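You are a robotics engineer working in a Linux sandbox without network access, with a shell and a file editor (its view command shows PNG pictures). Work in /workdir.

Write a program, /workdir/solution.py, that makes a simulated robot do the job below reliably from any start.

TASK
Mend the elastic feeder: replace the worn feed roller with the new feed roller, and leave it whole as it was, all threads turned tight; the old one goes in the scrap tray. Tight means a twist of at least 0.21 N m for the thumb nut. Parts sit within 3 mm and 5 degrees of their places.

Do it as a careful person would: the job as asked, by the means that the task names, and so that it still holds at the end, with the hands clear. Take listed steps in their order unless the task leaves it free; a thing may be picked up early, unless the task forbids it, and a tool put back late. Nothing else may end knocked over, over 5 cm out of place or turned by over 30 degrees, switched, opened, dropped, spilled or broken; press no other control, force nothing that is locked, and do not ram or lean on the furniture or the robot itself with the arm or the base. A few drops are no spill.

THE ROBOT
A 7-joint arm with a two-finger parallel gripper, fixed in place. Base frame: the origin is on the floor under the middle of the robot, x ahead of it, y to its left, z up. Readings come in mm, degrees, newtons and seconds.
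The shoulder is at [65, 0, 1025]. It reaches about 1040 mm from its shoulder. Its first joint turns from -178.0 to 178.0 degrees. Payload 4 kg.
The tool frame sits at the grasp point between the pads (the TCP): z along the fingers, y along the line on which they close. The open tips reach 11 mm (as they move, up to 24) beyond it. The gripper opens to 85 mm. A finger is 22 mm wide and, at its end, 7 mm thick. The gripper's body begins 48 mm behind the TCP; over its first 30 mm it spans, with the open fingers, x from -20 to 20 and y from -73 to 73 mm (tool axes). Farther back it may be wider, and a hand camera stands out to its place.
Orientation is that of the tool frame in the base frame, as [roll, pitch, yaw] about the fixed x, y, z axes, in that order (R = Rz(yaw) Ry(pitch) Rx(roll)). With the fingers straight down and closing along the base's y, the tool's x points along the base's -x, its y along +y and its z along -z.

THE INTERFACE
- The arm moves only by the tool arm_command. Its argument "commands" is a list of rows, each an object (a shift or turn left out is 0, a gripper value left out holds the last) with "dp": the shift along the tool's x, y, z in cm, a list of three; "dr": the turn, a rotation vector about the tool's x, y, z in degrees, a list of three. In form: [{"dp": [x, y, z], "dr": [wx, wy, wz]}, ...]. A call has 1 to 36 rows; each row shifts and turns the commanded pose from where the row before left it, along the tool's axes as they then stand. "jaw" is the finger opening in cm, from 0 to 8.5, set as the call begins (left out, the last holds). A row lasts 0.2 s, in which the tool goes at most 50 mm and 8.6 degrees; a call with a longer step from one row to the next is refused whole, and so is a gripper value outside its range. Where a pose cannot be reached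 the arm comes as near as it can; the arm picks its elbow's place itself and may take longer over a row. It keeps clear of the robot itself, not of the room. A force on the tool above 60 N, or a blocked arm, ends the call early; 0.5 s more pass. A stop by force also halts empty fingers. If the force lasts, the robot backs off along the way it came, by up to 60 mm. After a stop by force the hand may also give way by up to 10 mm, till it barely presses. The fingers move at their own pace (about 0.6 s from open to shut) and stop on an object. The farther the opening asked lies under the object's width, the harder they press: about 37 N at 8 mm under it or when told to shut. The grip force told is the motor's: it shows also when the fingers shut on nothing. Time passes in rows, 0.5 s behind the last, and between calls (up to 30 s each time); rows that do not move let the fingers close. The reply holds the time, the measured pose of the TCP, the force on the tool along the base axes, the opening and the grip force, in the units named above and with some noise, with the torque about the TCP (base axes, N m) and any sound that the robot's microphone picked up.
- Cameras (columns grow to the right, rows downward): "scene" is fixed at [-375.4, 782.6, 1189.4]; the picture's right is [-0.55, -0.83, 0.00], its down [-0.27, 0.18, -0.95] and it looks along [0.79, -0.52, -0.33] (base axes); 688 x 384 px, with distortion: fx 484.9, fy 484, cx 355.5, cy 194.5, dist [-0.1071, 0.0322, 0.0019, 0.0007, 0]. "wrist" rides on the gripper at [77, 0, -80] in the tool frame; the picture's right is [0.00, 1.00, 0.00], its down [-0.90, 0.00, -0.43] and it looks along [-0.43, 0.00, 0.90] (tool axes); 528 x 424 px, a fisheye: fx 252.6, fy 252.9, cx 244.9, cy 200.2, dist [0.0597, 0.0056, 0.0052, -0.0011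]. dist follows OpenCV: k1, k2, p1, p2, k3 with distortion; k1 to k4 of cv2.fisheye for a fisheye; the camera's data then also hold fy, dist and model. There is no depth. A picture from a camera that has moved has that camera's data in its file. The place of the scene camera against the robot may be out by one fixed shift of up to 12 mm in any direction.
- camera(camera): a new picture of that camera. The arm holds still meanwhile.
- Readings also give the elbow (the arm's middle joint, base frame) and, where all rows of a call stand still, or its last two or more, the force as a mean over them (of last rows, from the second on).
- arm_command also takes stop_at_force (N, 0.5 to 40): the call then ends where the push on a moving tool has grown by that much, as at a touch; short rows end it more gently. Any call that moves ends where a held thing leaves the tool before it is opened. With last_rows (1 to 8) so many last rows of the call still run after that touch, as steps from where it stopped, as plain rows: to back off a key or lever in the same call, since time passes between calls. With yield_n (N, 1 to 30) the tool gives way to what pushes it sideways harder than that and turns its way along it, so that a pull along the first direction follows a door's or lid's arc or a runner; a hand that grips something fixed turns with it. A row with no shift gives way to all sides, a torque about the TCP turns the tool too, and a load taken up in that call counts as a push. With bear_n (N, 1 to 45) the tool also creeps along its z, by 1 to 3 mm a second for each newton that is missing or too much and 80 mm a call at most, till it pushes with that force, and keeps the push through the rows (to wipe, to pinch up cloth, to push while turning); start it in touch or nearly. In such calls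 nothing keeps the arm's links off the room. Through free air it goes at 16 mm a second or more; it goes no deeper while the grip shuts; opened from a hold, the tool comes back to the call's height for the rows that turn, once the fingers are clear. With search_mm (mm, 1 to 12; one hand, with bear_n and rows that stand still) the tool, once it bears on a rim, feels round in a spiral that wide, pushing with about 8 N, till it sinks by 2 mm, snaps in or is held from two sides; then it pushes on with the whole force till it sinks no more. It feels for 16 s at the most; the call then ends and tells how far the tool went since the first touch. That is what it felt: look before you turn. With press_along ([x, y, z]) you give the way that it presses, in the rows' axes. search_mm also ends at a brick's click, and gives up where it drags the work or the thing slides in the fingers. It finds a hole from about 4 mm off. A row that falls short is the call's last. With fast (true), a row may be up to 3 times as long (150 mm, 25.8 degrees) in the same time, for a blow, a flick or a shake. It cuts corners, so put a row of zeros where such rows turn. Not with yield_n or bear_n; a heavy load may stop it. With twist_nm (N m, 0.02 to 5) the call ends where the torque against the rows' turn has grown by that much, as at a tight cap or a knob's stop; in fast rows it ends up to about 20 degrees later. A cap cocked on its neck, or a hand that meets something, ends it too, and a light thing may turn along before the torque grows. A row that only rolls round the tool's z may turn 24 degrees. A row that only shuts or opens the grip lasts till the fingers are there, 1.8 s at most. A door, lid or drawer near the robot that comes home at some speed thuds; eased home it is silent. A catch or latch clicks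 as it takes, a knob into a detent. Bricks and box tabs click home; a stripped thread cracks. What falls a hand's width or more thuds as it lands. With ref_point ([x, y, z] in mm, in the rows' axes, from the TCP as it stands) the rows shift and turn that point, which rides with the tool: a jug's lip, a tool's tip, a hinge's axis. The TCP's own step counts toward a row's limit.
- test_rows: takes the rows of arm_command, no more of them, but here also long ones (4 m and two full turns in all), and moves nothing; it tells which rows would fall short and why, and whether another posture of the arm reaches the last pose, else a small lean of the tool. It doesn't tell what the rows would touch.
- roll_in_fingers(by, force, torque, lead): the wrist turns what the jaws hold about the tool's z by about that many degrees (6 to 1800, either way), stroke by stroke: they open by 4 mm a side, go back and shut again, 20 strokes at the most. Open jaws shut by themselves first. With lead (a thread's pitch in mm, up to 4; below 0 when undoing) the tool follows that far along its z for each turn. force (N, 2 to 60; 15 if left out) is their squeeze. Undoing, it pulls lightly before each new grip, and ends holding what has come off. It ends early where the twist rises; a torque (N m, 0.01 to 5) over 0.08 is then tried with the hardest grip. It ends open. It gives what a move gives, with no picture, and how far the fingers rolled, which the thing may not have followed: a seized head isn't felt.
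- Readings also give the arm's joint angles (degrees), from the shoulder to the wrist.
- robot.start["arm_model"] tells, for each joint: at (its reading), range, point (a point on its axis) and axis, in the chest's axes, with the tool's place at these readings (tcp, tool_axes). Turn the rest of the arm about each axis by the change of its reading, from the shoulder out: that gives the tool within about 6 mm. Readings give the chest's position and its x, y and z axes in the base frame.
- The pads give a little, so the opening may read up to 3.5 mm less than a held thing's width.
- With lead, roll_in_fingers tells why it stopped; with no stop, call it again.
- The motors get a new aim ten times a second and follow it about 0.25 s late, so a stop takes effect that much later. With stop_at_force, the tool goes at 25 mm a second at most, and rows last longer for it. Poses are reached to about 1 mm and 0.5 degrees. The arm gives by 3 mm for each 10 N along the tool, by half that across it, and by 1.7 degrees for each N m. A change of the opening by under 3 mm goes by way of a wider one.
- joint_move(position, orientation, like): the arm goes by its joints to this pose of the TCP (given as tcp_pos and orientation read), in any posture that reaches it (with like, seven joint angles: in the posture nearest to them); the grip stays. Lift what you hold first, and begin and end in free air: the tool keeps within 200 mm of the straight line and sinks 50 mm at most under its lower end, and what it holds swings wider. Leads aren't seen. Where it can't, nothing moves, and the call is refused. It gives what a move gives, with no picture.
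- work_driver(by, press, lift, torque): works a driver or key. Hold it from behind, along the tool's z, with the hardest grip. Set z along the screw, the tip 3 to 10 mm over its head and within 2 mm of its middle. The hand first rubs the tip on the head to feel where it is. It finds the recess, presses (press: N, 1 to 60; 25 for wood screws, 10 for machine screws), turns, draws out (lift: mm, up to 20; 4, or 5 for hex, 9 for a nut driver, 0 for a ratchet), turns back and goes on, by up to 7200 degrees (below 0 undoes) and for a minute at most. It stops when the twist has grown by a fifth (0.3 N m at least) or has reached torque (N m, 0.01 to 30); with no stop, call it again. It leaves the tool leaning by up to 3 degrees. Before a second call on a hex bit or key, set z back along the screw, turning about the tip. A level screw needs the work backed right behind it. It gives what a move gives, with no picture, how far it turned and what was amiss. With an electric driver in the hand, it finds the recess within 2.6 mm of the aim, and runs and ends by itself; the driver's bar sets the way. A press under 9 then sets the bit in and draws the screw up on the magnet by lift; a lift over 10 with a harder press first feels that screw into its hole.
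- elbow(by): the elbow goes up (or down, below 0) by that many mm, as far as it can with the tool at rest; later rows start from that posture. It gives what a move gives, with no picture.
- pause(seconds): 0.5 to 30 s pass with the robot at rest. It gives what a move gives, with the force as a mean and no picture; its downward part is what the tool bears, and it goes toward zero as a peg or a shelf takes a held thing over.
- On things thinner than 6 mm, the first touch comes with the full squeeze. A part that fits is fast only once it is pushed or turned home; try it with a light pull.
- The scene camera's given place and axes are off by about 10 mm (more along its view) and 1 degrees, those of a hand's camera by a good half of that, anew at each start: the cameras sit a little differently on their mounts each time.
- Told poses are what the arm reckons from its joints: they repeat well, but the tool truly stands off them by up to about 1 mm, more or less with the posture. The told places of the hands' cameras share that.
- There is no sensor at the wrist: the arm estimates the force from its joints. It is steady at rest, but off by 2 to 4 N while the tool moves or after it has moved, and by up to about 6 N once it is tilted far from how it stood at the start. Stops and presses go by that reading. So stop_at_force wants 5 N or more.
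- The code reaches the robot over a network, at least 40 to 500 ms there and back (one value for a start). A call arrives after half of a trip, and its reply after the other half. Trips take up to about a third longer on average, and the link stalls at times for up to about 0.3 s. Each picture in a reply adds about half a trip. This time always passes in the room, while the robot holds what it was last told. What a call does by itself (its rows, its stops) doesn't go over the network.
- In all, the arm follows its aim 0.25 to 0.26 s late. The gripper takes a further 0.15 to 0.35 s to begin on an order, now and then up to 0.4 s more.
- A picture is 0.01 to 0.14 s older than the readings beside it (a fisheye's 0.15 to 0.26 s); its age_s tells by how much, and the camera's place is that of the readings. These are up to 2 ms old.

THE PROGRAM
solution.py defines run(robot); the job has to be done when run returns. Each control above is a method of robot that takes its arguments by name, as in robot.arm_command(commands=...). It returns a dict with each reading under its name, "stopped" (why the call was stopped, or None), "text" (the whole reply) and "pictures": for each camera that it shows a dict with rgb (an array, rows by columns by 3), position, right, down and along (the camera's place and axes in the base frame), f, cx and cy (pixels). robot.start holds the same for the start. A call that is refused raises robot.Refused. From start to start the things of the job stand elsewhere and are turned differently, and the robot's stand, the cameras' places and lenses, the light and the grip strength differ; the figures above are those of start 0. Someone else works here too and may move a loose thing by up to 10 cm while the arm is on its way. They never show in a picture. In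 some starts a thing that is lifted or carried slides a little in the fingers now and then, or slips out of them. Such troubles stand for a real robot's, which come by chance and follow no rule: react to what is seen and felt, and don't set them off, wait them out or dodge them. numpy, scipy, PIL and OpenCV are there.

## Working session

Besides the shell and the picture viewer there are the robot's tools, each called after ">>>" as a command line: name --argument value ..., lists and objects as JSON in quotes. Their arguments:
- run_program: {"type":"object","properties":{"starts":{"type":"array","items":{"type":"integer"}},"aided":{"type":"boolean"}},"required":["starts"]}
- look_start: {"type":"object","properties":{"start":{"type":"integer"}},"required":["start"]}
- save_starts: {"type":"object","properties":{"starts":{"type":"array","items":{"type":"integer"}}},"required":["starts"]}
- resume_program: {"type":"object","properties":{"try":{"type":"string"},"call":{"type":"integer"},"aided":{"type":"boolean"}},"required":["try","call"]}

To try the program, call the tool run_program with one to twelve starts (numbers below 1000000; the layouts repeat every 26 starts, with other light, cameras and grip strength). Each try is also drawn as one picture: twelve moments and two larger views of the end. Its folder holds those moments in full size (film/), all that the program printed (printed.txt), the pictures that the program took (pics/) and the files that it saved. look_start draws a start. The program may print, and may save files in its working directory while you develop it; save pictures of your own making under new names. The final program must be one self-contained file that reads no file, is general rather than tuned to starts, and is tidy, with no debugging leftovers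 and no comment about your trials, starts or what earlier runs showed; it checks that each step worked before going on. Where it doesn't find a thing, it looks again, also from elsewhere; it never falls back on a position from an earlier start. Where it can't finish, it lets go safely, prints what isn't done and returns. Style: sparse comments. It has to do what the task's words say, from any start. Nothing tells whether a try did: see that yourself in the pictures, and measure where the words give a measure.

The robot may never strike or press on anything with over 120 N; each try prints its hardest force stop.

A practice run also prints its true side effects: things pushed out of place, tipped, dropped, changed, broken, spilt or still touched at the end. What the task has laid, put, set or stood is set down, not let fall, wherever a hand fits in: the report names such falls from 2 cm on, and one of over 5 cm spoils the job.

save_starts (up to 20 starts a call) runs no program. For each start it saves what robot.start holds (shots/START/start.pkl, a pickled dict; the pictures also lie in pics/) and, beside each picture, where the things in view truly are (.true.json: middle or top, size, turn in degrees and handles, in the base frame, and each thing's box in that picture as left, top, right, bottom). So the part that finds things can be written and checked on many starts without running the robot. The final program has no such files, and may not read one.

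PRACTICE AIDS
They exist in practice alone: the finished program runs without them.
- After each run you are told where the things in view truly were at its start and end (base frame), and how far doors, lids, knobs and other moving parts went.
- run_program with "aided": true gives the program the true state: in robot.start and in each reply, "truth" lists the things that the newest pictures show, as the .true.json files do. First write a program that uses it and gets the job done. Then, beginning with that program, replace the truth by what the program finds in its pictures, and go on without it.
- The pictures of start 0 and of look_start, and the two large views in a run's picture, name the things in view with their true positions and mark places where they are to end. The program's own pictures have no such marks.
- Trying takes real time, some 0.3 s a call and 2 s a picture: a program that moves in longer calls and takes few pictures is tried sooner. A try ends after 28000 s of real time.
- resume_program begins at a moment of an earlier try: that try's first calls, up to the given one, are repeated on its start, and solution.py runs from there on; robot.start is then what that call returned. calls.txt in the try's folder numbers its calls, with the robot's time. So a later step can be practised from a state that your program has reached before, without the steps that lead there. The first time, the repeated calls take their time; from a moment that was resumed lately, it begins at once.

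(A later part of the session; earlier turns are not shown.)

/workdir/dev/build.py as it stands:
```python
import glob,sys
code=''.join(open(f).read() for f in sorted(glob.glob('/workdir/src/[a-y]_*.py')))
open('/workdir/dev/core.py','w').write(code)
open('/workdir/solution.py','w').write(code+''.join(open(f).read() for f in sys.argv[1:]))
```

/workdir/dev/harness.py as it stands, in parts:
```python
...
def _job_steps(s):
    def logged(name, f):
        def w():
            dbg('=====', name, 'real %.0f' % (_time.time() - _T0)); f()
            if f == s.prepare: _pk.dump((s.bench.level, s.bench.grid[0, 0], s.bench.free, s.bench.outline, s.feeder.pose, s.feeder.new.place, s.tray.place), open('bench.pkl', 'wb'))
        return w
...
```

```bash
cd /workdir && cat src/g_job.py
```

```text
# ---------------------------------------------------------------- the job

CLEAR = 118.0           # over the bench: the underside of what passes over the feeder
HIGH = 325.0            # over the bench: the tool, where the way is not known to be free
LEAD, STROKE = 1.25, 344.0
NUT_FREE = 8.0          # a nut rests this far above its seat before the thread takes
NUT_TORQUE = 0.35
DRAG = 20.0             # how far the feeder lags behind the aim when it is slid
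TRIES = 6


class Job:
    def __init__(self, robot):
        self.robot, self.arm, self.feeder = robot, Arm(robot), Feeder()
        self.tray = Part('scrap tray', TRAY, rise=None)
        self.bench = self.held = self.grasp = self.across = None
        self.pulled = np.zeros(3)

    # -- moving about

    def work_yaw(self):
        return yaw_of(self.feeder.pose) + self.across

    def carry_level(self):
        return self.bench.level + CLEAR + (self.held.kind.depth if self.held else finger_reach(0))

    def rise(self, **options):
        way = self.carry_level() - self.arm.aim[2, 3]
        return way < 1 or self.arm.go(raised(self.arm.aim, way), **options)

    def travel(self, point, yaw, above=0.0, **options):
        """To carrying height over the point; high over everything where the way is not known to be free."""
        arm = self.arm
        self.rise()
        target, here = hand(np.r_[point[:2], self.carry_level() + above], yaw), arm.aim
        if gap(here[:3, 3], point) > 15 or abs(wrap(yaw - yaw_of(here))) > 10:
            level = max(here[2, 3], target[2, 3])
            if not self.bench.passable(arm.way(target, 40), part_discs(self.held.kind, 115) if self.held else []):
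                level = max(level, self.bench.level + HIGH)
            for end in (here, target):
                if level > end[2, 3] + 10:
                    arm.move(hand(np.r_[end[:2, 3], level], yaw_of(end)), rest=0)
        arm.move(target, **options)

    def obstacles(self, without=None):
        things = [extent(BASE, self.feeder.pose), (self.feeder.pose, 95, 26, 101)]
        return things + [extent(part.kind, part.place, 12 if part in (self.tray, self.feeder.new) else 0)
                         for part in (*self.feeder.parts, self.tray) if part.rise is None and part is not without]

    def hand_yaw(self, part):
        """The yaw at which the hand has room at the part, as near as can be to that at which it was put down."""
        place = self.feeder.place_of(part)
        any_way = part.kind not in (TOP_PLATE, BEARING_PLATE) and not 15 < part.tilt < 165
        if part.rise is not None or (any_way and len(self.feeder.shelves(place[:3, 3])) > 1):
            return self.work_yaw()
        outward = azimuth(place[:3, 3])
        yaw, turns = outward if part.hand_yaw is None else part.hand_yaw, np.arange(-180, 180, 15)
        if not any_way:
            yaw, turns = yaw + wrap(yaw_of(place) - yaw, 180), np.array([0, 180])
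        in_tray = part is self.tray or self.is_scrapped(part)
        room = self.bench.room(self.obstacles(part))
        discs = [disc for disc in hand_discs(part.kind.width) if disc[3] > 40 or not in_tray]
        costs = [self.bench.crowding(room, place[None, :3, 3], yaw + turn, discs)[0] + 2 * abs(turn)
                 + 1e6 * (abs(wrap(yaw + turn - outward)) > 160) for turn in turns]
        return yaw + turns[np.argmin(costs)]

    # -- looking

    def in_hand(self):
        return [(self.arm.tool @ self.grasp, self.held.kind.solids)] if self.held else []

    def see_grasp(self, view):
        """Measures how the part sits in the fingers, where it may have slid or tipped."""
        kind = self.held.kind
        usual = view.tool @ pose(UP * kind.depth) @ DOWN
        firsts = [usual, *matches(view, [(kind, np.eye(4))], usual[:3, 3], 12,
                                  yaw_of(usual) + np.array([-5, 0, 5] if kind is GEAR else [0]), count=2)]
        firsts = [usual @ pose(apply(inv(usual), first[:3, 3]), (0, tip, 0))
                  for first in firsts for tip in ([0] if kind.round else [-5, 0, 5])]
        place, quality = best_of(refine(view, kind, usual, (6, 0.4, 6, 0.2, 5, 1), first) for first in firsts)
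        if quality > 0.33:
            top = pose(UP * kind.height)
            offset = inv(usual @ top) @ place @ top
            if tilt_of(offset) < 1.5:
                offset = upright(offset[:3, 3], yaw_of(offset))
            self.grasp = inv(view.tool) @ usual @ top @ offset @ inv(top)

    def look(self):
        view = self.arm.look()
        if self.held and not self.held.tilt:
            self.see_grasp(view)
        return view

    def vantages(self, point, yaw, **options):
        for above in (0, 80):
            self.travel(point, yaw, above, **options)
            yield self.look()

    def wide_views(self, point):
        return survey(self.arm, azimuth(point) + np.array([-28, 0, 28]))

    def track(self, view):
        feeder, bodies = self.feeder, self.in_hand()
        at, quality = feeder.fit(view, feeder.pose, bodies)
        if quality < 0.55 or gap(at[:3, 3], feeder.pose[:3, 3]) > 2.5:
            yaws = yaw_of(feeder.pose) + np.arange(-48, 49, 3)
            at, quality = best_of([(at, quality), feeder.search(view, feeder.pose[:3, 3], 135, yaws, bodies)])
        if quality > 0.44:
            feeder.pose = at
        return quality > 0.44

    def watch_feeder(self, along=0.0, aside=0.0):
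        """Brings the hand over a point of the feeder and measures its pose anew."""
        for _ in range(4):
            before = self.feeder.pose
            point = apply(before, np.array([along, aside, 0]))
            if any(self.track(view) for view in self.vantages(point, self.work_yaw())):
                if gap(apply(self.feeder.pose, np.array([along, aside, 0])), point) < 10:
                    return
            elif not any(self.track(view) for view in self.wide_views(point)):
                break
        raise Failed('the feeder is lost from sight')

    def may_lie(self, part, place):
        point = place[:3, 3]
        twins = [self.feeder.place_of(other) for other in self.feeder.parts if other.kind is part.kind and other is not part]
        return (self.bench.holds(point) and all(gap(point, twin[:3, 3]) > 20 for twin in twins)
                and abs(point[2] - self.bench.level - max(self.feeder.shelves(point))) < 6)

    def recognise(self, view, part):
        """The part's pose in a view, or None: where it is expected, else on its shaft or anywhere near."""
        feeder, kind = self.feeder, part.kind
        if len(feeder.shelves(feeder.place_of(part)[:3, 3])) > 1:
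            self.track(view)
        expected, bodies = feeder.place_of(part), feeder.bodies(feeder.pose, part.seat) + self.in_hand()

        def on_shaft(rises):
            return [refine(view, kind, feeder.pose @ part.seat @ pose(UP * rise), (0.7, 0.7, 3, 1, 1, 0.4), bodies=bodies)
                    for rise in rises if part.seat is not None]

        def lying(level, span, swing):
            near = upright(np.r_[expected[:2, 3], level], yaw_of(expected))
            return [s for s in sightings(view, kind, near, span, swing, bodies) if self.may_lie(part, s[0])]

        found = lying(expected[2, 3], 14, 6) if part.rise is None else on_shaft([part.rise])
        if best_of(found)[1] < 0.45:
            found += on_shaft(range(0, 48, 4))
            for shelf in feeder.shelves() if part.seat is not None else [0]:
                found += lying(self.bench.level + shelf, 160, 90)
        place, quality = best_of(found)
        return place if quality > 0.38 else None

    def seek(self, part, views, wrong=()):
        """Where on the bench the part shows best in all these wide views, or None."""
        bodies, spread = self.feeder.bodies(self.feeder.pose) + self.in_hand(), (4, 4, 0.4, 0.3, 0.3, 4)
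        places = [place for view in views
                  for place, quality in sightings(view, part.kind, pose(np.r_[view.camera[:2, 3], self.bench.level]), 500, 90, bodies, 5)
                  if quality > 0.3 and self.may_lie(part, place) and all(gap(place[:3, 3], w) > 20 for w in wrong)]
        place, quality = best_of((place, sum(refine(view, part.kind, place, spread, bodies=bodies)[1] ** 2 for view in views))
                                 for place in places)
        return place if quality > 0.25 else None

    def locate(self, part):
        """Brings the hand over the part and measures where it is."""
        options = {} if self.held else {'jaw': (min(part.kind.width, 52) + 14) / 10}
        guess, wrong = None, []
        for _ in range(6):
            point = self.feeder.place_of(part)[:3, 3]
            seen = (self.recognise(view, part) for view in self.vantages(point, self.hand_yaw(part), **options))
            place = next((place for place in seen if place is not None), None)
            if place is None:
                wrong += [] if guess is None else [guess[:3, 3]]
                views = list(self.wide_views(point))
                if part.rise is not None and any(self.track(view) for view in views):
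                    if gap(self.feeder.place_of(part)[:3, 3], point) > 5:
                        continue
                place = guess = self.seek(part, views, wrong)
            if place is None:
                break
            self.feeder.record(part, place)
            if gap(place[:3, 3], point) < 12:
                return
        raise Failed(f'the {part.name} is not to be found')

    # -- picking up and putting down

    def reach_down(self, tool):
        if not self.arm.go(tool, step=5, stop_at_force=10) and self.arm.tool[2, 3] > tool[2, 3] + 3:
            raise Mishap('something is in the way of the fingers')

    def pick(self, part):
        arm, kind, place = self.arm, part.kind, self.feeder.place_of(part)
        on_shaft, yaw = part.rise is not None, self.hand_yaw(part)
        depth = min(kind.depth, kind.height / 2 - 3 + finger_reach(kind.width)) if part.tilt else kind.depth
        if on_shaft and kind is NUT:
            self.unscrew(part)
        else:
            self.travel(place[:3, 3], yaw, jaw=(kind.width + 14) / 10)
            self.reach_down(hand(place[:3, 3] + UP * depth, yaw))
            arm.grip(kind.width)
        self.held, self.grasp, part.rise, part.place = part, pose(UP * depth) @ DOWN, None, place
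        if not (self.rise(step=5, stop_at_force=14) if on_shaft else self.rise(step=15)):
            raise Mishap('it does not come off')

    def tool_for(self, point, yaw):
        """The tool's pose that stands the held part on the point, turned to yaw."""
        return hand(point, yaw) @ DOWN @ inv(self.grasp)

    def lower(self, tool, force=5):
        """Straight down till something is touched; gives the height left to the tool pose given."""
        self.arm.go(raised(self.arm.aim, tool[2, 3] - 4 - self.arm.aim[2, 3]), step=2.5, stop_at_force=force)
        return self.arm.tool[2, 3] - tool[2, 3]

    def open_round(self, width):
        self.held = self.arm.holding = None
        self.arm.go(raised(self.arm.aim, 0.5), wait=4, jaw=(width + 14) / 10)

    def release(self, width):
        self.open_round(width)
        self.rise()

    def set_down(self, point, yaw):
        """Lowers the held part onto the point, as last seen in the fingers; False where something is in the way."""
        arm, part = self.arm, self.held
        tool = self.tool_for(point, yaw + yaw_of(DOWN @ self.grasp))
        slack = part.kind.length / 2 * abs(np.sin(np.radians(part.tilt)))
        if tilt_of(tool) > 1 or gap(tool[:3, 3], arm.aim[:3, 3]) > 6:
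            arm.move(hand(np.r_[tool[:2, 3], arm.aim[2, 3]], yaw), rest=0)
        if not arm.go(raised(tool, 10 + slack), step=5, stop_at_force=9) or self.lower(tool) > 7 + slack:
            self.rise()
            return False
        place = arm.tool @ self.grasp
        part.place, part.hand_yaw = upright(np.r_[place[:2, 3], point[2]], yaw_of(place)), yaw
        return True

    def quarter_turn(self, part, on_edge):
        """Takes a new grip on the part between the fingers and tips it over about the line on which they close."""
        arm, kind = self.arm, part.kind
        before, after = (kind.width / 2, kind.height / 2)[::1 if on_edge else -1]
        hold = DOWN @ pose((4 if on_edge else -4, 0, 4 - finger_reach(kind.width)))

        def tool(height, lean):
            return upright(part.place[:3, 3] + UP * height, part.hand_yaw) @ pose(turn=(0, lean, 0)) @ hold

        self.open_round(kind.width)
        arm.go(raised(arm.aim, 5))
        arm.move(tool(before + 6, LEANS[0]), stop_at_force=15)
        self.reach_down(tool(before + 0.5, LEANS[0]))
        arm.grip(kind.width)
        arm.go(tool(kind.width / 2 + 20, LEANS[0]), step=10)
        arm.move(tool(kind.width / 2 + 12, LEANS[1]), stop_at_force=15)
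        self.lower(tool(after, LEANS[1]))

    def parking_spot(self, part, leans=()):
        near, yaw, things = self.feeder.pose[:3, 3], self.work_yaw(), self.obstacles(part)
        for plate in (self.feeder.top, self.feeder.bearing):
            if plate.seated and part.kind.round and not leans:
                kept = self.bench.spot(plate.kind, things, near, yaw)
                things += [extent(plate.kind, kept), (kept, 14, 48, 8)]
        return self.bench.spot(part.kind, things, near, yaw, leans)

    def park(self, part):
        """Lays the held part on the bench, flat and the right way up."""
        turns = round(part.tilt / 90) if part.kind.round else 0
        for _ in range(3):
            spot = self.parking_spot(part, LEANS if turns else ())
            self.travel(spot[:3, 3], yaw_of(spot))
            self.look()
            if self.set_down(spot[:3, 3], yaw_of(spot)):
                part.tilt = 0.0
                for left in range(turns, 0, -1):
                    self.quarter_turn(part, left == 1)
                return self.release(part.kind.width)
            self.bench.mark(extent(part.kind, spot, 15), False)
        raise Mishap('there is no free place for it')

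    def is_parked(self, part):
        return part.rise is None and part.place[2, 3] < self.bench.level + 6

    def scrap(self, part):
        self.locate(self.tray)
        point, yaw = self.tray.place[:3, 3] + UP * 4, self.hand_yaw(self.tray)
        self.travel(point, yaw)
        if not self.set_down(point, yaw):
            raise Mishap('it does not go down into the tray')
        self.release(part.kind.width)

    def is_scrapped(self, part):
        inner = np.array([TRAY.length, TRAY.width]) / 2 - 15
        return part.rise is None and (np.abs(apply(inv(self.tray.place), part.place[:3, 3])[:2]) < inner).all()

    def insert(self, part):
        arm, feeder, kind = self.arm, self.feeder, part.kind
        rest = NUT_FREE if kind is NUT else 0.0
        for _ in range(3):
            if kind.round:
                self.watch_feeder(part.seat[0, 3])
            else:
                self.watch_feeder(0, np.copysign(80, apply(inv(feeder.pose), arm.aim[:3, 3])[1]))
                self.travel(feeder.pose[:3, 3], self.work_yaw())
                self.look()
            seat, yaw = feeder.pose @ part.seat, self.work_yaw() + yaw_of(DOWN @ self.grasp)
            tool = self.tool_for(seat[:3, 3] + UP * rest, yaw + (wrap(yaw_of(seat) - yaw, kind.pitch) if kind.pitch else 0))
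            arm.move(raised(tool, CLEAR - 6 - part.seat[2, 3] - rest))
            left = self.lower(tool)
            for _ in range(2):
                if left > 4.5:
                    arm.feel_down()
                    left = arm.tool[2, 3] - tool[2, 3]
                    left = self.lower(tool) if left > 4.5 else left
            if left <= 4.5:
                part.rise = rest
                self.release(kind.width)
                return
            self.rise(step=5, stop_at_force=14)
        raise Mishap('it does not go on')

    # -- the nuts

    def reach_nut(self, nut, wrist):
        """Open fingers round the nut, with the last joint at this angle."""
        point = self.feeder.place_of(nut)[:3, 3]
        self.travel(point, self.work_yaw())
        self.arm.roll(self.arm.wrist - wrist)
        self.arm.move(hand(np.r_[point[:2], self.arm.aim[2, 3]], yaw_of(self.arm.aim)), rest=0)
        self.reach_down(hand(point + UP * NUT.depth, yaw_of(self.arm.aim)))

    def unscrew(self, nut):
        """Ends holding the nut, just above its post."""
        arm, rise = self.arm, nut.rise
        self.reach_nut(nut, -STROKE / 2)
        for stroke in range(11):
            arm.roll(-STROKE, -LEAD * STROKE / 360, jaw=2.6 if stroke else 2.0)
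            rise += LEAD * STROKE / 360
            nut.rise = min(rise, NUT_FREE)
            if rise > NUT_FREE:
                here = arm.aim
                arm.grip(NUT.width)
                if arm.go(raised(here, 12), step=2, stop_at_force=6):
                    return
                arm.go(here)
                arm.holding = None
            arm.roll(STROKE, jaw=3.8)
        raise Mishap('it does not come off its thread')

    def screw(self, nut):
        """Runs the nut down in long strokes and tightens it; tells whether the twist was reached."""
        arm = self.arm
        nut.rise = NUT_FREE if nut.rise > NUT_FREE - 2 else nut.rise
        self.reach_nut(nut, STROKE / 2)
        for _ in range(int(nut.rise * 360 / STROKE / LEAD)):
            arm.roll(STROKE, LEAD * STROKE / 360, jaw=2.6, twist_nm=0.35)
            stopped = arm.stopped
            arm.roll(arm.wrist - STROKE / 2, jaw=3.8)
            if stopped:
                break
        tight = any(arm.tighten(NUT_TORQUE, LEAD) for _ in range(4))
        nut.rise = 0.0
        self.release(NUT.width)
        return tight

    # -- the feeder as a whole

    def slide_feeder(self, shift):
        arm, feeder = self.arm, self.feeder
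        along, tips, width = (BESIDE_WHEEL, 52, 52) if feeder.bearing.seated else (20.5, 30, 40)
        self.watch_feeder(along)
        tool = hand(apply(feeder.pose, np.array([along, 0, tips + finger_reach(width)])), self.work_yaw())
        self.travel(tool[:3, 3], self.work_yaw(), jaw=(width + 14) / 10)
        self.reach_down(tool)
        arm.grip(width)
        before = feeder.pose
        arm.go(pose(shift * (1 + DRAG / norm(shift))) @ tool, step=4, rest=2, stop_at_force=40)
        moved = pose((arm.tool - tool)[:3, 3] * (1, 1, 0))
        feeder.pose = moved @ before
        arm.go(moved @ tool, step=4)
        self.release(width)
        self.watch_feeder(along)
        self.pulled += (feeder.pose - before)[:3, 3]

    def bring_near(self):
        """Slides the feeder closer where a nut is too far off for the fingers to stand straight over it."""
        posts = [(self.feeder.pose @ nut.seat)[:3, 3] for nut in self.feeder.nuts]
        if max(gap(post, SHOULDER) for post in posts) > REACH:
            shifts = ground_grid((0, 0), 140, 4).reshape(-1, 3)
            far = np.max([norm((post + shifts - SHOULDER)[:, :2], axis=1) for post in posts], 0)
            crowding = self.bench.crowding(self.bench.room(self.obstacles()[2:]), self.feeder.pose[:3, 3] + shifts,
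                                           yaw_of(self.feeder.pose), part_discs(BASE))
            self.slide_feeder(shifts[np.argmin(norm(shifts, axis=1) + 0.1 * crowding + 1e6 * (far > REACH - 8))])

    # -- the steps

    def recover(self):
        """Ends with the hand empty, at carrying height."""
        arm, part = self.arm, self.held
        if part and arm.holding is None:
            part.place = upright(np.r_[arm.tool[:2, 3], self.bench.level], yaw_of(arm.tool))
        elif part and self.rise(step=5, stop_at_force=20):
            return self.park(part)
        self.release(min(max(arm.width, part.kind.width if part else 0), 66))

    def repeat(self, name, step):
        """Tries a step, which tells whether it finds the work done, till it does."""
        mishap = None
        for _ in range(TRIES):
            try:
                if mishap:
                    self.recover()
                    mishap = None
                if step():
                    return
            except Mishap as error:
                mishap = error
                print(f'{name}: {mishap}; trying again')
        raise Failed(f'the {name} cannot be brought to its place')

    def transfer(self, part, put, done):
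        def step():
            self.bring_near()
            self.locate(part)
            if done(part):
                return True
            self.pick(part)
            put(part)

        self.repeat(part.name, step)

    def fasten(self, nut):
        tight = False

        def step():
            nonlocal tight
            if tight:
                self.locate(nut)
                if nut.seated:
                    return True
                tight = False
                if nut.rise is not None:
                    self.pick(nut)
                    self.insert(nut)
            self.transfer(nut, self.insert, lambda part: part.rise is not None and part.rise < NUT_FREE + 3.5)
            tight = self.screw(nut)

        self.repeat(nut.name, step)

    def put_back(self):
        if norm(self.pulled) < 12:
            return True
        self.slide_feeder(-self.pulled)

    def prepare(self):
        arm, feeder = self.arm, self.feeder
        arm.jaws(0)
        middle = mat_azimuth(self.robot.start['pictures']['scene'])
        wide = find_feeder(arm, feeder, middle)
        close = calibrate(arm, feeder)
        for view in wide:
            view.camera = view.tool @ arm.mount
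        self.across, self.bench = along_feeder(feeder), Bench(feeder.pose[:3, 3], wide + close)
        self.bench.mark(extent(BASE, feeder.pose, 10), True)
        for part in (self.tray, feeder.new):
            for turns in ((), (-15, 15), (-55, 55)):
                wide += survey(arm, middle + np.array(turns)) if turns else []
                part.place = self.seek(part, wide)
                if part.place is not None:
                    break
            else:
                raise Failed(f'the {part.name} is not to be found')
            self.bench.mark(extent(part.kind, part.place, 10), True)

    def steps(self):
        feeder = self.feeder
        steps = [('find the feeder, the new roller and the tray', self.prepare)]
        steps += [(f'take off the {part.name}', partial(self.transfer, part, self.park, self.is_parked))
                  for part in feeder.stack]
        steps += [('put the worn roller in the tray', partial(self.transfer, feeder.worn, self.scrap, self.is_scrapped))]
        for part in (feeder.new, *reversed(feeder.stack)):
            fit = partial(self.transfer, part, self.insert, lambda part: part.seated)
            steps += [(f'fit the {part.name}', partial(self.fasten, part) if part.kind is NUT else fit)]
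        return steps + [('put the feeder back in its place', partial(self.repeat, 'feeder', self.put_back))]

    def withdraw(self):
        arm = self.arm
        if self.bench is not None and (self.held or arm.aim[2, 3] < self.carry_level() - 5):
            self.recover()
        arm.go(hand(np.r_[arm.aim[:2, 3], max(arm.aim[2, 3], SHOULDER[2] - 60)], yaw_of(arm.aim)), jaw=8.5)


def run(robot):
    job = Job(robot)
    steps = job.steps()
    try:
        while steps:
            steps[0][1]()
            steps.pop(0)
    except (Failed, Mishap, robot.Refused) as error:
        print(f'Stopped: {error}. Not done:', '; '.join(name for name, _ in steps))
    try:
        job.withdraw()
    except (Failed, Mishap, robot.Refused) as error:
        print(f'The hand could not be drawn back: {error}')
    if not steps:
        print('The feeder is mended.')
```

```bash
cd /workdir && sed -i 's/s.bench.outline/s.bench.inside/' dev/harness.py && python dev/build.py dev/harness.py dev/x_tumble.py && cat dev/pics.py && cat dev/sub.py && cat dev/ctx.sh && ls dev
```

```text
import sys,pickle,cv2,numpy as np
sys.path.insert(0,'/workdir/dev')
from lm import sheet,label
def calls(run):
    L=[]
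    with open('/workdir/runs/%s/calls.pkl'%run,'rb') as f:
        try:
            while True: L.append(pickle.load(f))
        except EOFError: pass
    return L
if __name__=='__main__':
    # pics.py cols scale crop(x0,y0,x1,y1|-) run:n,n ...
    cols,scale=int(sys.argv[1]),float(sys.argv[2]); c=None if sys.argv[3]=='-' else list(map(int,sys.argv[3].split(',')))
    ims=[]
    for a in sys.argv[4:]:
        run,ns=a.split(':'); L=calls(run)
        for n in map(int,ns.split(',')):
            im=L[n]['reply']['pictures']['wrist']['rgb']
            if c: im=im[c[1]:c[3],c[0]:c[2]]
            im=cv2.resize(np.ascontiguousarray(im),None,fx=scale,fy=scale,interpolation=cv2.INTER_CUBIC if scale>1 else cv2.INTER_AREA)
            ims.append(label(im,'%s:%d'%(run[4:],n)))
    sheet(ims,cols)
def sub(p,*pairs):
    p='/workdir/src/'+p; s=open(p).read()
    for a,b in pairs:
        assert s.count(a)==1,(s.count(a),a)
        s=s.replace(a,b)
    open(p,'w').write(s)
def between(p,a,b,new):
    p='/workdir/src/'+p; s=open(p).read(); i=s.index(a); j=s.index(b,i) if b else len(s)
    open(p,'w').write(s[:i]+new+s[j:])
#!/bin/bash
# ctx.sh run before after : context of each printed line
grep -n -B$2 -A$3 '!!!!!' runs/$1/dbg.txt | grep -v 'The feeder is mended' | sed -E 's/^[0-9]+[-:]//; s/stopped in row ([0-9]+): the force on the tool changed by as much as was asked.*/TOUCH r\1/' | cut -c1-${4:-210}
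build.py
cols.py
core.py
ctx.sh
dims.py
dims2.py
dims3.py
dv.py
harness.py
lib0.py
lib1.py
lib2.py
lm.py
m.png
m1.png
m2.png
map.py
map0.py
mkprep.py
mont.py
ortho.py
pics.py
prep.pkl
reach.py
sc0.png
sc1.png
sc2.png
src_014
sub.py
summ.py
t_acq.py
t_hold.py
t_hold2.py
t_hold3.py
t_loc.py
t_plan.py
t_seat.py
t_surv.py
t_trk.py
t_wb.py
v0.py
wr0.png
wr1.png
wr2.png
x_prep.py
x_slide.py
x_tumble.py
```

>>> run_program --starts '[31,2]' --aided true

```text
start 31: the program ran to its end; ended at 1012 s after 524 calls; force stops 0; side effects: none; picture: runs/018_start31/film.png
truly, at the start (base frame, mm): elastic feeder base middle [522.0, -109.0, 754.0], turned -100.0 degrees; feed roller middle [243.0, -239.0, 719.0], turned 159.0 degrees; pinch roller middle [519.0, -129.0, 735.0], turned -100.0 degrees; bearing plate middle [522.0, -109.0, 758.0], turned -100.0 degrees; top plate middle [522.0, -109.0, 781.0], turned -100.0 degrees; hand wheel middle [526.0, -89.0, 794.0], turned -100.0 degrees; thumb nut middle [536.0, -32.0, 792.0], turned -100.0 degrees; thumb nut middle [509.0, -186.0, 792.0], turned -100.0 degrees; worn feed roller middle [526.0, -89.0, 735.0], turned -100.0 degrees; scrap top [318.0, -332.0, 708.0], turned -135.0 degrees; poly mailer middle [833.0, -225.0, 734.0], its own corners [[775.0, -459.0, 733.0], [1070.0, -190.0, 735.0], [891.0, 9.0, 733.0], [596.0, -260.0, 733.0]], 100% lying open; banded mailer bundle middle [834.0, -226.0, 718.0], turned 41.0 degrees; scrap tray middle [318.0, -332.0, 720.0], turned -135.0 degrees
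truly, at the end (base frame, mm): elastic feeder base middle [522.0, -109.0, 754.0], turned -100.0 degrees; feed roller middle [407.0, -70.0, 719.0], turned -103.0 degrees; pinch roller middle [518.0, -129.0, 735.0], turned -100.0 degrees; bearing plate middle [521.0, -109.0, 758.0], turned -100.0 degrees; gear middle [393.0, -444.0, 710.0], turned -121.0 degrees; gear middle [518.0, -129.0, 768.0], turned -94.0 degrees; top plate middle [643.0, 22.0, 708.0], turned -40.0 degrees; hand wheel middle [643.0, -68.0, 713.0], turned 75.0 degrees; thumb nut middle [543.0, 111.0, 711.0], turned 5.0 degrees; thumb nut middle [491.0, -298.0, 711.0], turned 123.0 degrees; worn feed roller middle [525.0, -89.0, 735.0], turned -100.0 degrees; scrap top [318.0, -332.0, 708.0], turned -135.0 degrees; scrap tray middle [318.0, -332.0, 720.0], turned -135.0 degrees; leaflet middle [82.0, -521.0, 837.0], turned -139.0 degrees; large wine red rain cover middle [657.0, -588.0, 717.0], its own corners (two of the hem, then the upper outer ends) [[690.0, -710.0, 717.0], [787.0, -609.0, 704.0], [654.0, -465.0, 713.0], [530.0, -576.0, 705.0]], the middle of its top edge [594.0, -523.0, 727.0], 83% lying open; ochre rain cover middle [430.0, -772.0, 717.0], its own corners (two of the hem, then the upper outer ends) [[468.0, -934.0, 719.0], [516.0, -710.0, 705.0], [448.0, -615.0, 708.0], [306.0, -741.0, 707.0]], the middle of its top edge [337.0, -663.0, 711.0], 93% lying open
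The feeder is mended.

start 2: the program ran to its end; ended at 1080 s after 455 calls; force stops 0; side effects: none; picture: runs/018_start2/film.png
truly, at the start (base frame, mm): elastic feeder base middle [429.0, -402.0, 754.0], turned 151.0 degrees; feed roller middle [97.0, -411.0, 719.0], turned 179.0 degrees; pinch roller middle [412.0, -392.0, 735.0], turned 151.0 degrees; bearing plate middle [429.0, -402.0, 758.0], turned 151.0 degrees; gear middle [447.0, -412.0, 768.0], turned 151.0 degrees; gear middle [412.0, -392.0, 768.0], turned 158.0 degrees; top plate middle [429.0, -402.0, 781.0], turned 151.0 degrees; hand wheel middle [447.0, -412.0, 794.0], turned 151.0 degrees; thumb nut middle [497.0, -440.0, 792.0], turned 151.0 degrees; thumb nut middle [361.0, -364.0, 792.0], turned 151.0 degrees; worn feed roller middle [447.0, -412.0, 735.0], turned 151.0 degrees; scrap top [215.0, -455.0, 708.0], turned 100.0 degrees; scrap tray middle [215.0, -455.0, 720.0], turned 100.0 degrees
truly, at the end (base frame, mm): elastic feeder base middle [429.0, -402.0, 754.0], turned 151.0 degrees; feed roller middle [103.0, -595.0, 719.0], turned 11.0 degrees; pinch roller middle [412.0, -392.0, 735.0], turned 151.0 degrees; bearing plate middle [430.0, -402.0, 758.0], turned 151.0 degrees; gear middle [296.0, -288.0, 710.0], turned 173.0 degrees; gear middle [412.0, -392.0, 768.0], turned 158.0 degrees; top plate middle [369.0, -497.0, 708.0], turned 136.0 degrees; hand wheel middle [206.0, -312.0, 713.0], turned 36.0 degrees; thumb nut middle [251.0, -311.0, 719.0], turned 107.0 degrees; thumb nut middle [538.0, -348.0, 711.0], turned -76.0 degrees; worn feed roller middle [447.0, -412.0, 735.0], turned 151.0 degrees; scrap top [215.0, -455.0, 708.0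], turned 100.0 degrees; scrap tray middle [215.0, -455.0, 720.0], turned 100.0 degrees
EXP the arm met something
The feeder is mended.
```

```bash
cd /workdir && grep -h 'SHOTS' runs/018_start31/dbg.txt runs/018_start2/dbg.txt | cut -c1-200; dev/ctx.sh 018_start2 22 8
```

```text
     # SHOTS edge new feed roller 52 [([407.0, -69.0, 724.0], 90, -25.0)]
     # SHOTS flipped new feed roller 80 [([407.0, -70.0, 719.0], 180, 52.0)]
     # SHOTS upright new feed roller 122 [([407.0, -70.0, 719.0], 0, -103.0)]
     # SHOTS edge hand wheel 161 [([641.0, -67.0, 726.0], 90, 154.0)]
     # SHOTS flipped hand wheel 192 [([643.0, -68.0, 830.0], 90, 156.0)]
     # SHOTS upright hand wheel 236 [([643.0, -68.0, 713.0], 0, 75.0)]
     # SHOTS edge thumb nut 289 [([545.0, 110.0, 719.0], 90, -39.0)]
     # SHOTS flipped thumb nut 318 [([543.0, 113.0, 829.0], 90, -40.0)]
     # SHOTS upright thumb nut 359 [([543.0, 111.0, 711.0], 0, 5.0)]
     # SHOTS edge gear 439 [([390.0, -445.0, 724.0], 90, -40.0)]
     # SHOTS flipped gear 468 [([394.0, -445.0, 710.0], 180, 46.0)]
     # SHOTS upright gear 511 [([393.0, -444.0, 710.0], 0, -121.0)]
     # SHOTS edge new feed roller 59 [([34.0, -616.0, 724.0], 90, 106.0)]
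     # SHOTS flipped new feed roller 91 [([34.0, -617.0, 842.0], 90, 106.0)]
     # SHOTS upright new feed roller 138 [([37.0, -617.0, 719.0], 0, 7.0)]
     # SHOTS edge hand wheel 175 [([204.0, -310.0, 726.0], 90, -59.0)]
     # SHOTS flipped hand wheel 206 [([204.0, -313.0, 713.0], 180, -134.0)]
     # SHOTS upright hand wheel 252 [([206.0, -312.0, 713.0], 0, 36.0)]
     # SHOTS edge gear 373 [([298.0, -286.0, 724.0], 90, 121.0)]
     # SHOTS flipped gear 401 [([294.0, -287.0, 710.0], 180, 56.0)]
     # SHOTS upright gear 442 [([296.0, -288.0, 710.0], 0, 173.0)]
283 653 pick/unscrew/roll n=18 jaw=2.6 [497.4, -440.0, 819.6] [179.9, 0.1, 117.0] F [1.7, 1.3, -0.5] w 29.9 j7 130   
284 660 pick/unscrew/roll n=18 jaw=3.8 [498.5, -439.6, 820.4] [179.8, 0.0, 132.6] F [1.7, -0.9, -1.2] w 38.0 j7 -147   
285 668 pick/unscrew/roll n=18 jaw=2.6 [497.6, -440.0, 820.8] [179.9, 0.0, 116.8] F [0.6, -1.2, -0.8] w 29.2 j7 131   
286 669 unscrew/grip/jaws n=1 jaw=2.1 [497.4, -440.3, 820.9] [179.9, 0.0, 116.7] F [1.4, -1.2, -0.2] w 29.2 j7 131   
287 671 tumble/pick/unscrew n=6 sf=6 [497.7, -439.8, 833.4] [179.9, 0.0, 116.7] F [1.8, -1.6, -2.0] w 29.2 j7 131   
288 673 tumble/pick/rise n=4 sf=14 [497.8, -440.0, 850.5] [179.8, 0.0, 116.7] F [0.8, -1.2, -1.7] w 29.2 j7 132   
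     # spot [ 254.5 -311.8  704. ] -164 cost 8676 
289 681 tumble/travel/move n=36 [254.3, -310.4, 850.3] [179.7, 0.0, -164.4] F [1.0, -0.7, -1.8] w 29.2 j7 -110   
290 683 tumble/travel/move n=3 [254.7, -312.0, 848.0] [-179.9, 0.3, -164.4] F [0.7, -0.4, -0.6] w 29.2 j7 -110   
291 pic tumble/look/look
     # see_grasp thumb nut q0.67 off [1.6 0.  0.3] rot [ 0. -0. -0.] true [255.0, -312.0, 827.0] err [-1.7 -0.4  2.3] yaw 119.0/-164.4 tilt 1 
292 689 tumble/set_down n=22 sf=9 [256.8, -311.8, 739.3] [-179.9, 0.3, -164.4] F [0.9, 0.3, -1.7] w 29.2 j7 -112   
293 691 tumble/set_down/lower n=6 sf=5 [257.0, -312.3, 732.0] [-179.9, 0.3, -164.4] F [1.1, 0.8, 1.4] w 29.2 j7 -112 TOUCH r5
     # lower left 1.8 
294 693 tumble/quarter_turn/open_round n=5 jaw=4.4 [257.0, -312.2, 732.0] [-179.9, 0.3, -164.4] F [1.5, 1.0, 1.2] w 44.4 j7 -112   
295 694 tumble/quarter_turn n=1 [256.8, -312.0, 737.7] [-179.8, 0.3, -164.4] F [2.1, -0.5, -1.5] w 44.4 j7 -111   
296 697 tumble/quarter_turn/move n=7 sf=15 [249.1, -315.7, 736.2] [-179.7, 34.9, -164.0] F [0.9, 1.0, -0.5] w 44.4 j7 -73   
297 698 tumble/quarter_turn/move n=3 sf=15 [247.4, -314.5, 736.1] [179.9, 35.3, -164.3] F [3.0, 0.8, -2.1] w 44.4 j7 -73   
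298 700 tumble/quarter_turn/reach_down n=2 sf=10 [247.6, -314.4, 730.1] [179.9, 35.3, -164.2] F [1.5, 0.7, -1.8] w 44.4 j7 -72   
299 702 quarter_turn/grip/jaws n=1 jaw=2.1 [247.5, -314.3, 730.4] [179.9, 35.3, -164.2] F [1.6, 0.9, -2.2] w 29.2 j7 -72   
300 703 tumble/quarter_turn n=3 [247.2, -314.3, 757.6] [179.9, 35.3, -164.2] F [1.2, 1.3, -2.6] w 29.2 j7 -73   
301 707 tumble/quarter_turn/move n=13 sf=15 [269.0, -306.8, 743.0] [-178.6, -51.7, -165.9] F [-1.9, 0.0, 0.0] w 29.2 j7 -141 TOUCH r13
!!!!! EXP the arm met something
302 709 recover/release/open_round n=5 jaw=4.32 [265.9, -306.2, 741.7] [-178.9, -51.8, -165.9] F [-4.1, 0.5, -2.6] w 42.8 j7 -141   
303 711 recover/release/rise n=3 [291.4, -299.4, 843.6] [-178.6, -51.4, -165.8] F [-0.9, -2.6, -3.5] w 43.2 j7 -137   
===== take off the thumb nut real 527
304 716 vantages/travel/move n=23 jaw=4.4 [381.7, -356.7, 827.8] [170.2, 8.7, -30.7] F [-0.7, -0.3, -0.1] w 44.4 j7 -9   
305 718 vantages/travel/move n=4 jaw=4.4 [361.5, -363.5, 846.2] [-180.0, 0.1, -29.1] F [0.9, 1.0, -1.4] w 44.4 j7 4   
306 pic vantages/look/look
     # track True q0.63 [ 429.8 -401.7  704. ] 150.8 true [429.0, -402.0, 754.0] err [0.8 0.3 0.5] yaw 151.0/150.8 tilt 0 
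     # recognise thumb nut q0.69 [ 361.8 -363.7  785. ] true [361.0, -364.0, 792.0] err [0.8 0.3 0.5] yaw 150.0/150.8 tilt 0 
--
436 1048 park/quarter_turn/move n=13 sf=15 [284.5, -294.5, 749.7] [180.0, -54.9, 30.7] F [1.7, 2.4, -1.9] w 40.0 j7 82   
437 1052 park/quarter_turn/lower n=12 sf=5 [284.1, -295.0, 725.6] [-180.0, -54.8, 30.7] F [0.7, 1.8, 0.8] w 40.0 j7 84 TOUCH r12
     # lower left 1.5 
438 1054 park/release/open_round n=5 jaw=5.4 [284.2, -294.9, 725.6] [-180.0, -54.8, 30.7] F [0.5, 2.8, -0.1] w 54.1 j7 84   
439 1056 park/release/rise n=4 [283.9, -294.7, 846.8] [179.9, -54.6, 30.7] F [1.2, 1.2, -2.7] w 54.1 j7 78   
440 1059 shots/travel/move n=9 [307.7, -296.8, 846.8] [-180.0, 0.0, 30.9] F [0.1, -0.2, -0.9] w 54.1 j7 37   
441 pic tumble/shots/look
442 1061 shots/travel/move n=4 [308.0, -296.6, 926.3] [-180.0, 0.0, 30.9] F [2.1, 0.4, -2.1] w 54.1 j7 44   
443 pic tumble/shots/look
444 1063 shots/travel/move n=2 [276.8, -244.9, 926.0] [179.9, 0.1, 30.9] F [0.8, 1.4, 0.1] w 54.1 j7 43   
445 1065 shots/travel/move n=4 [276.9, -245.3, 876.0] [-179.9, 0.0, 30.9] F [0.9, -0.4, -0.4] w 54.1 j7 37   
446 pic tumble/shots/look
447 1068 shots/travel/move n=5 [338.3, -348.6, 876.2] [-179.9, 0.0, 30.9] F [2.4, 2.1, -1.0] w 54.1 j7 44   
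448 pic tumble/shots/look
     # SHOTS upright gear 442 [([296.0, -288.0, 710.0], 0, 173.0)]
449 1070 tumble/travel/move n=2 [295.5, -287.8, 876.0] [179.9, 0.0, 30.9] F [1.7, -0.5, -1.0] w 54.1 j7 40   
450 1071 tumble/travel/move n=3 [295.9, -287.6, 846.1] [-179.9, 0.0, 30.9] F [1.2, 0.6, -0.9] w 54.1 j7 36   
451 1073 tumble/move n=5 [296.0, -287.9, 762.9] [-179.9, 0.0, 30.9] F [1.9, -0.2, -1.7] w 54.1 j7 26   
452 pic tumble/look
453 1076 recover/release/open_round n=5 jaw=6.81 [296.0, -288.1, 763.1] [-179.9, 0.0, 30.9] F [1.6, 0.3, -1.9] w 68.1 j7 26   
454 1078 recover/release/rise n=3 [296.0, -287.5, 846.8] [179.9, 0.0, 30.9] F [-0.2, -0.9, -3.7] w 68.1 j7 36   
455 1080 withdraw n=3 jaw=8.5 [296.2, -287.2, 964.9] [179.9, -0.1, 30.9] F [2.0, -0.1, -3.0] w 85.1 j7 48   
```

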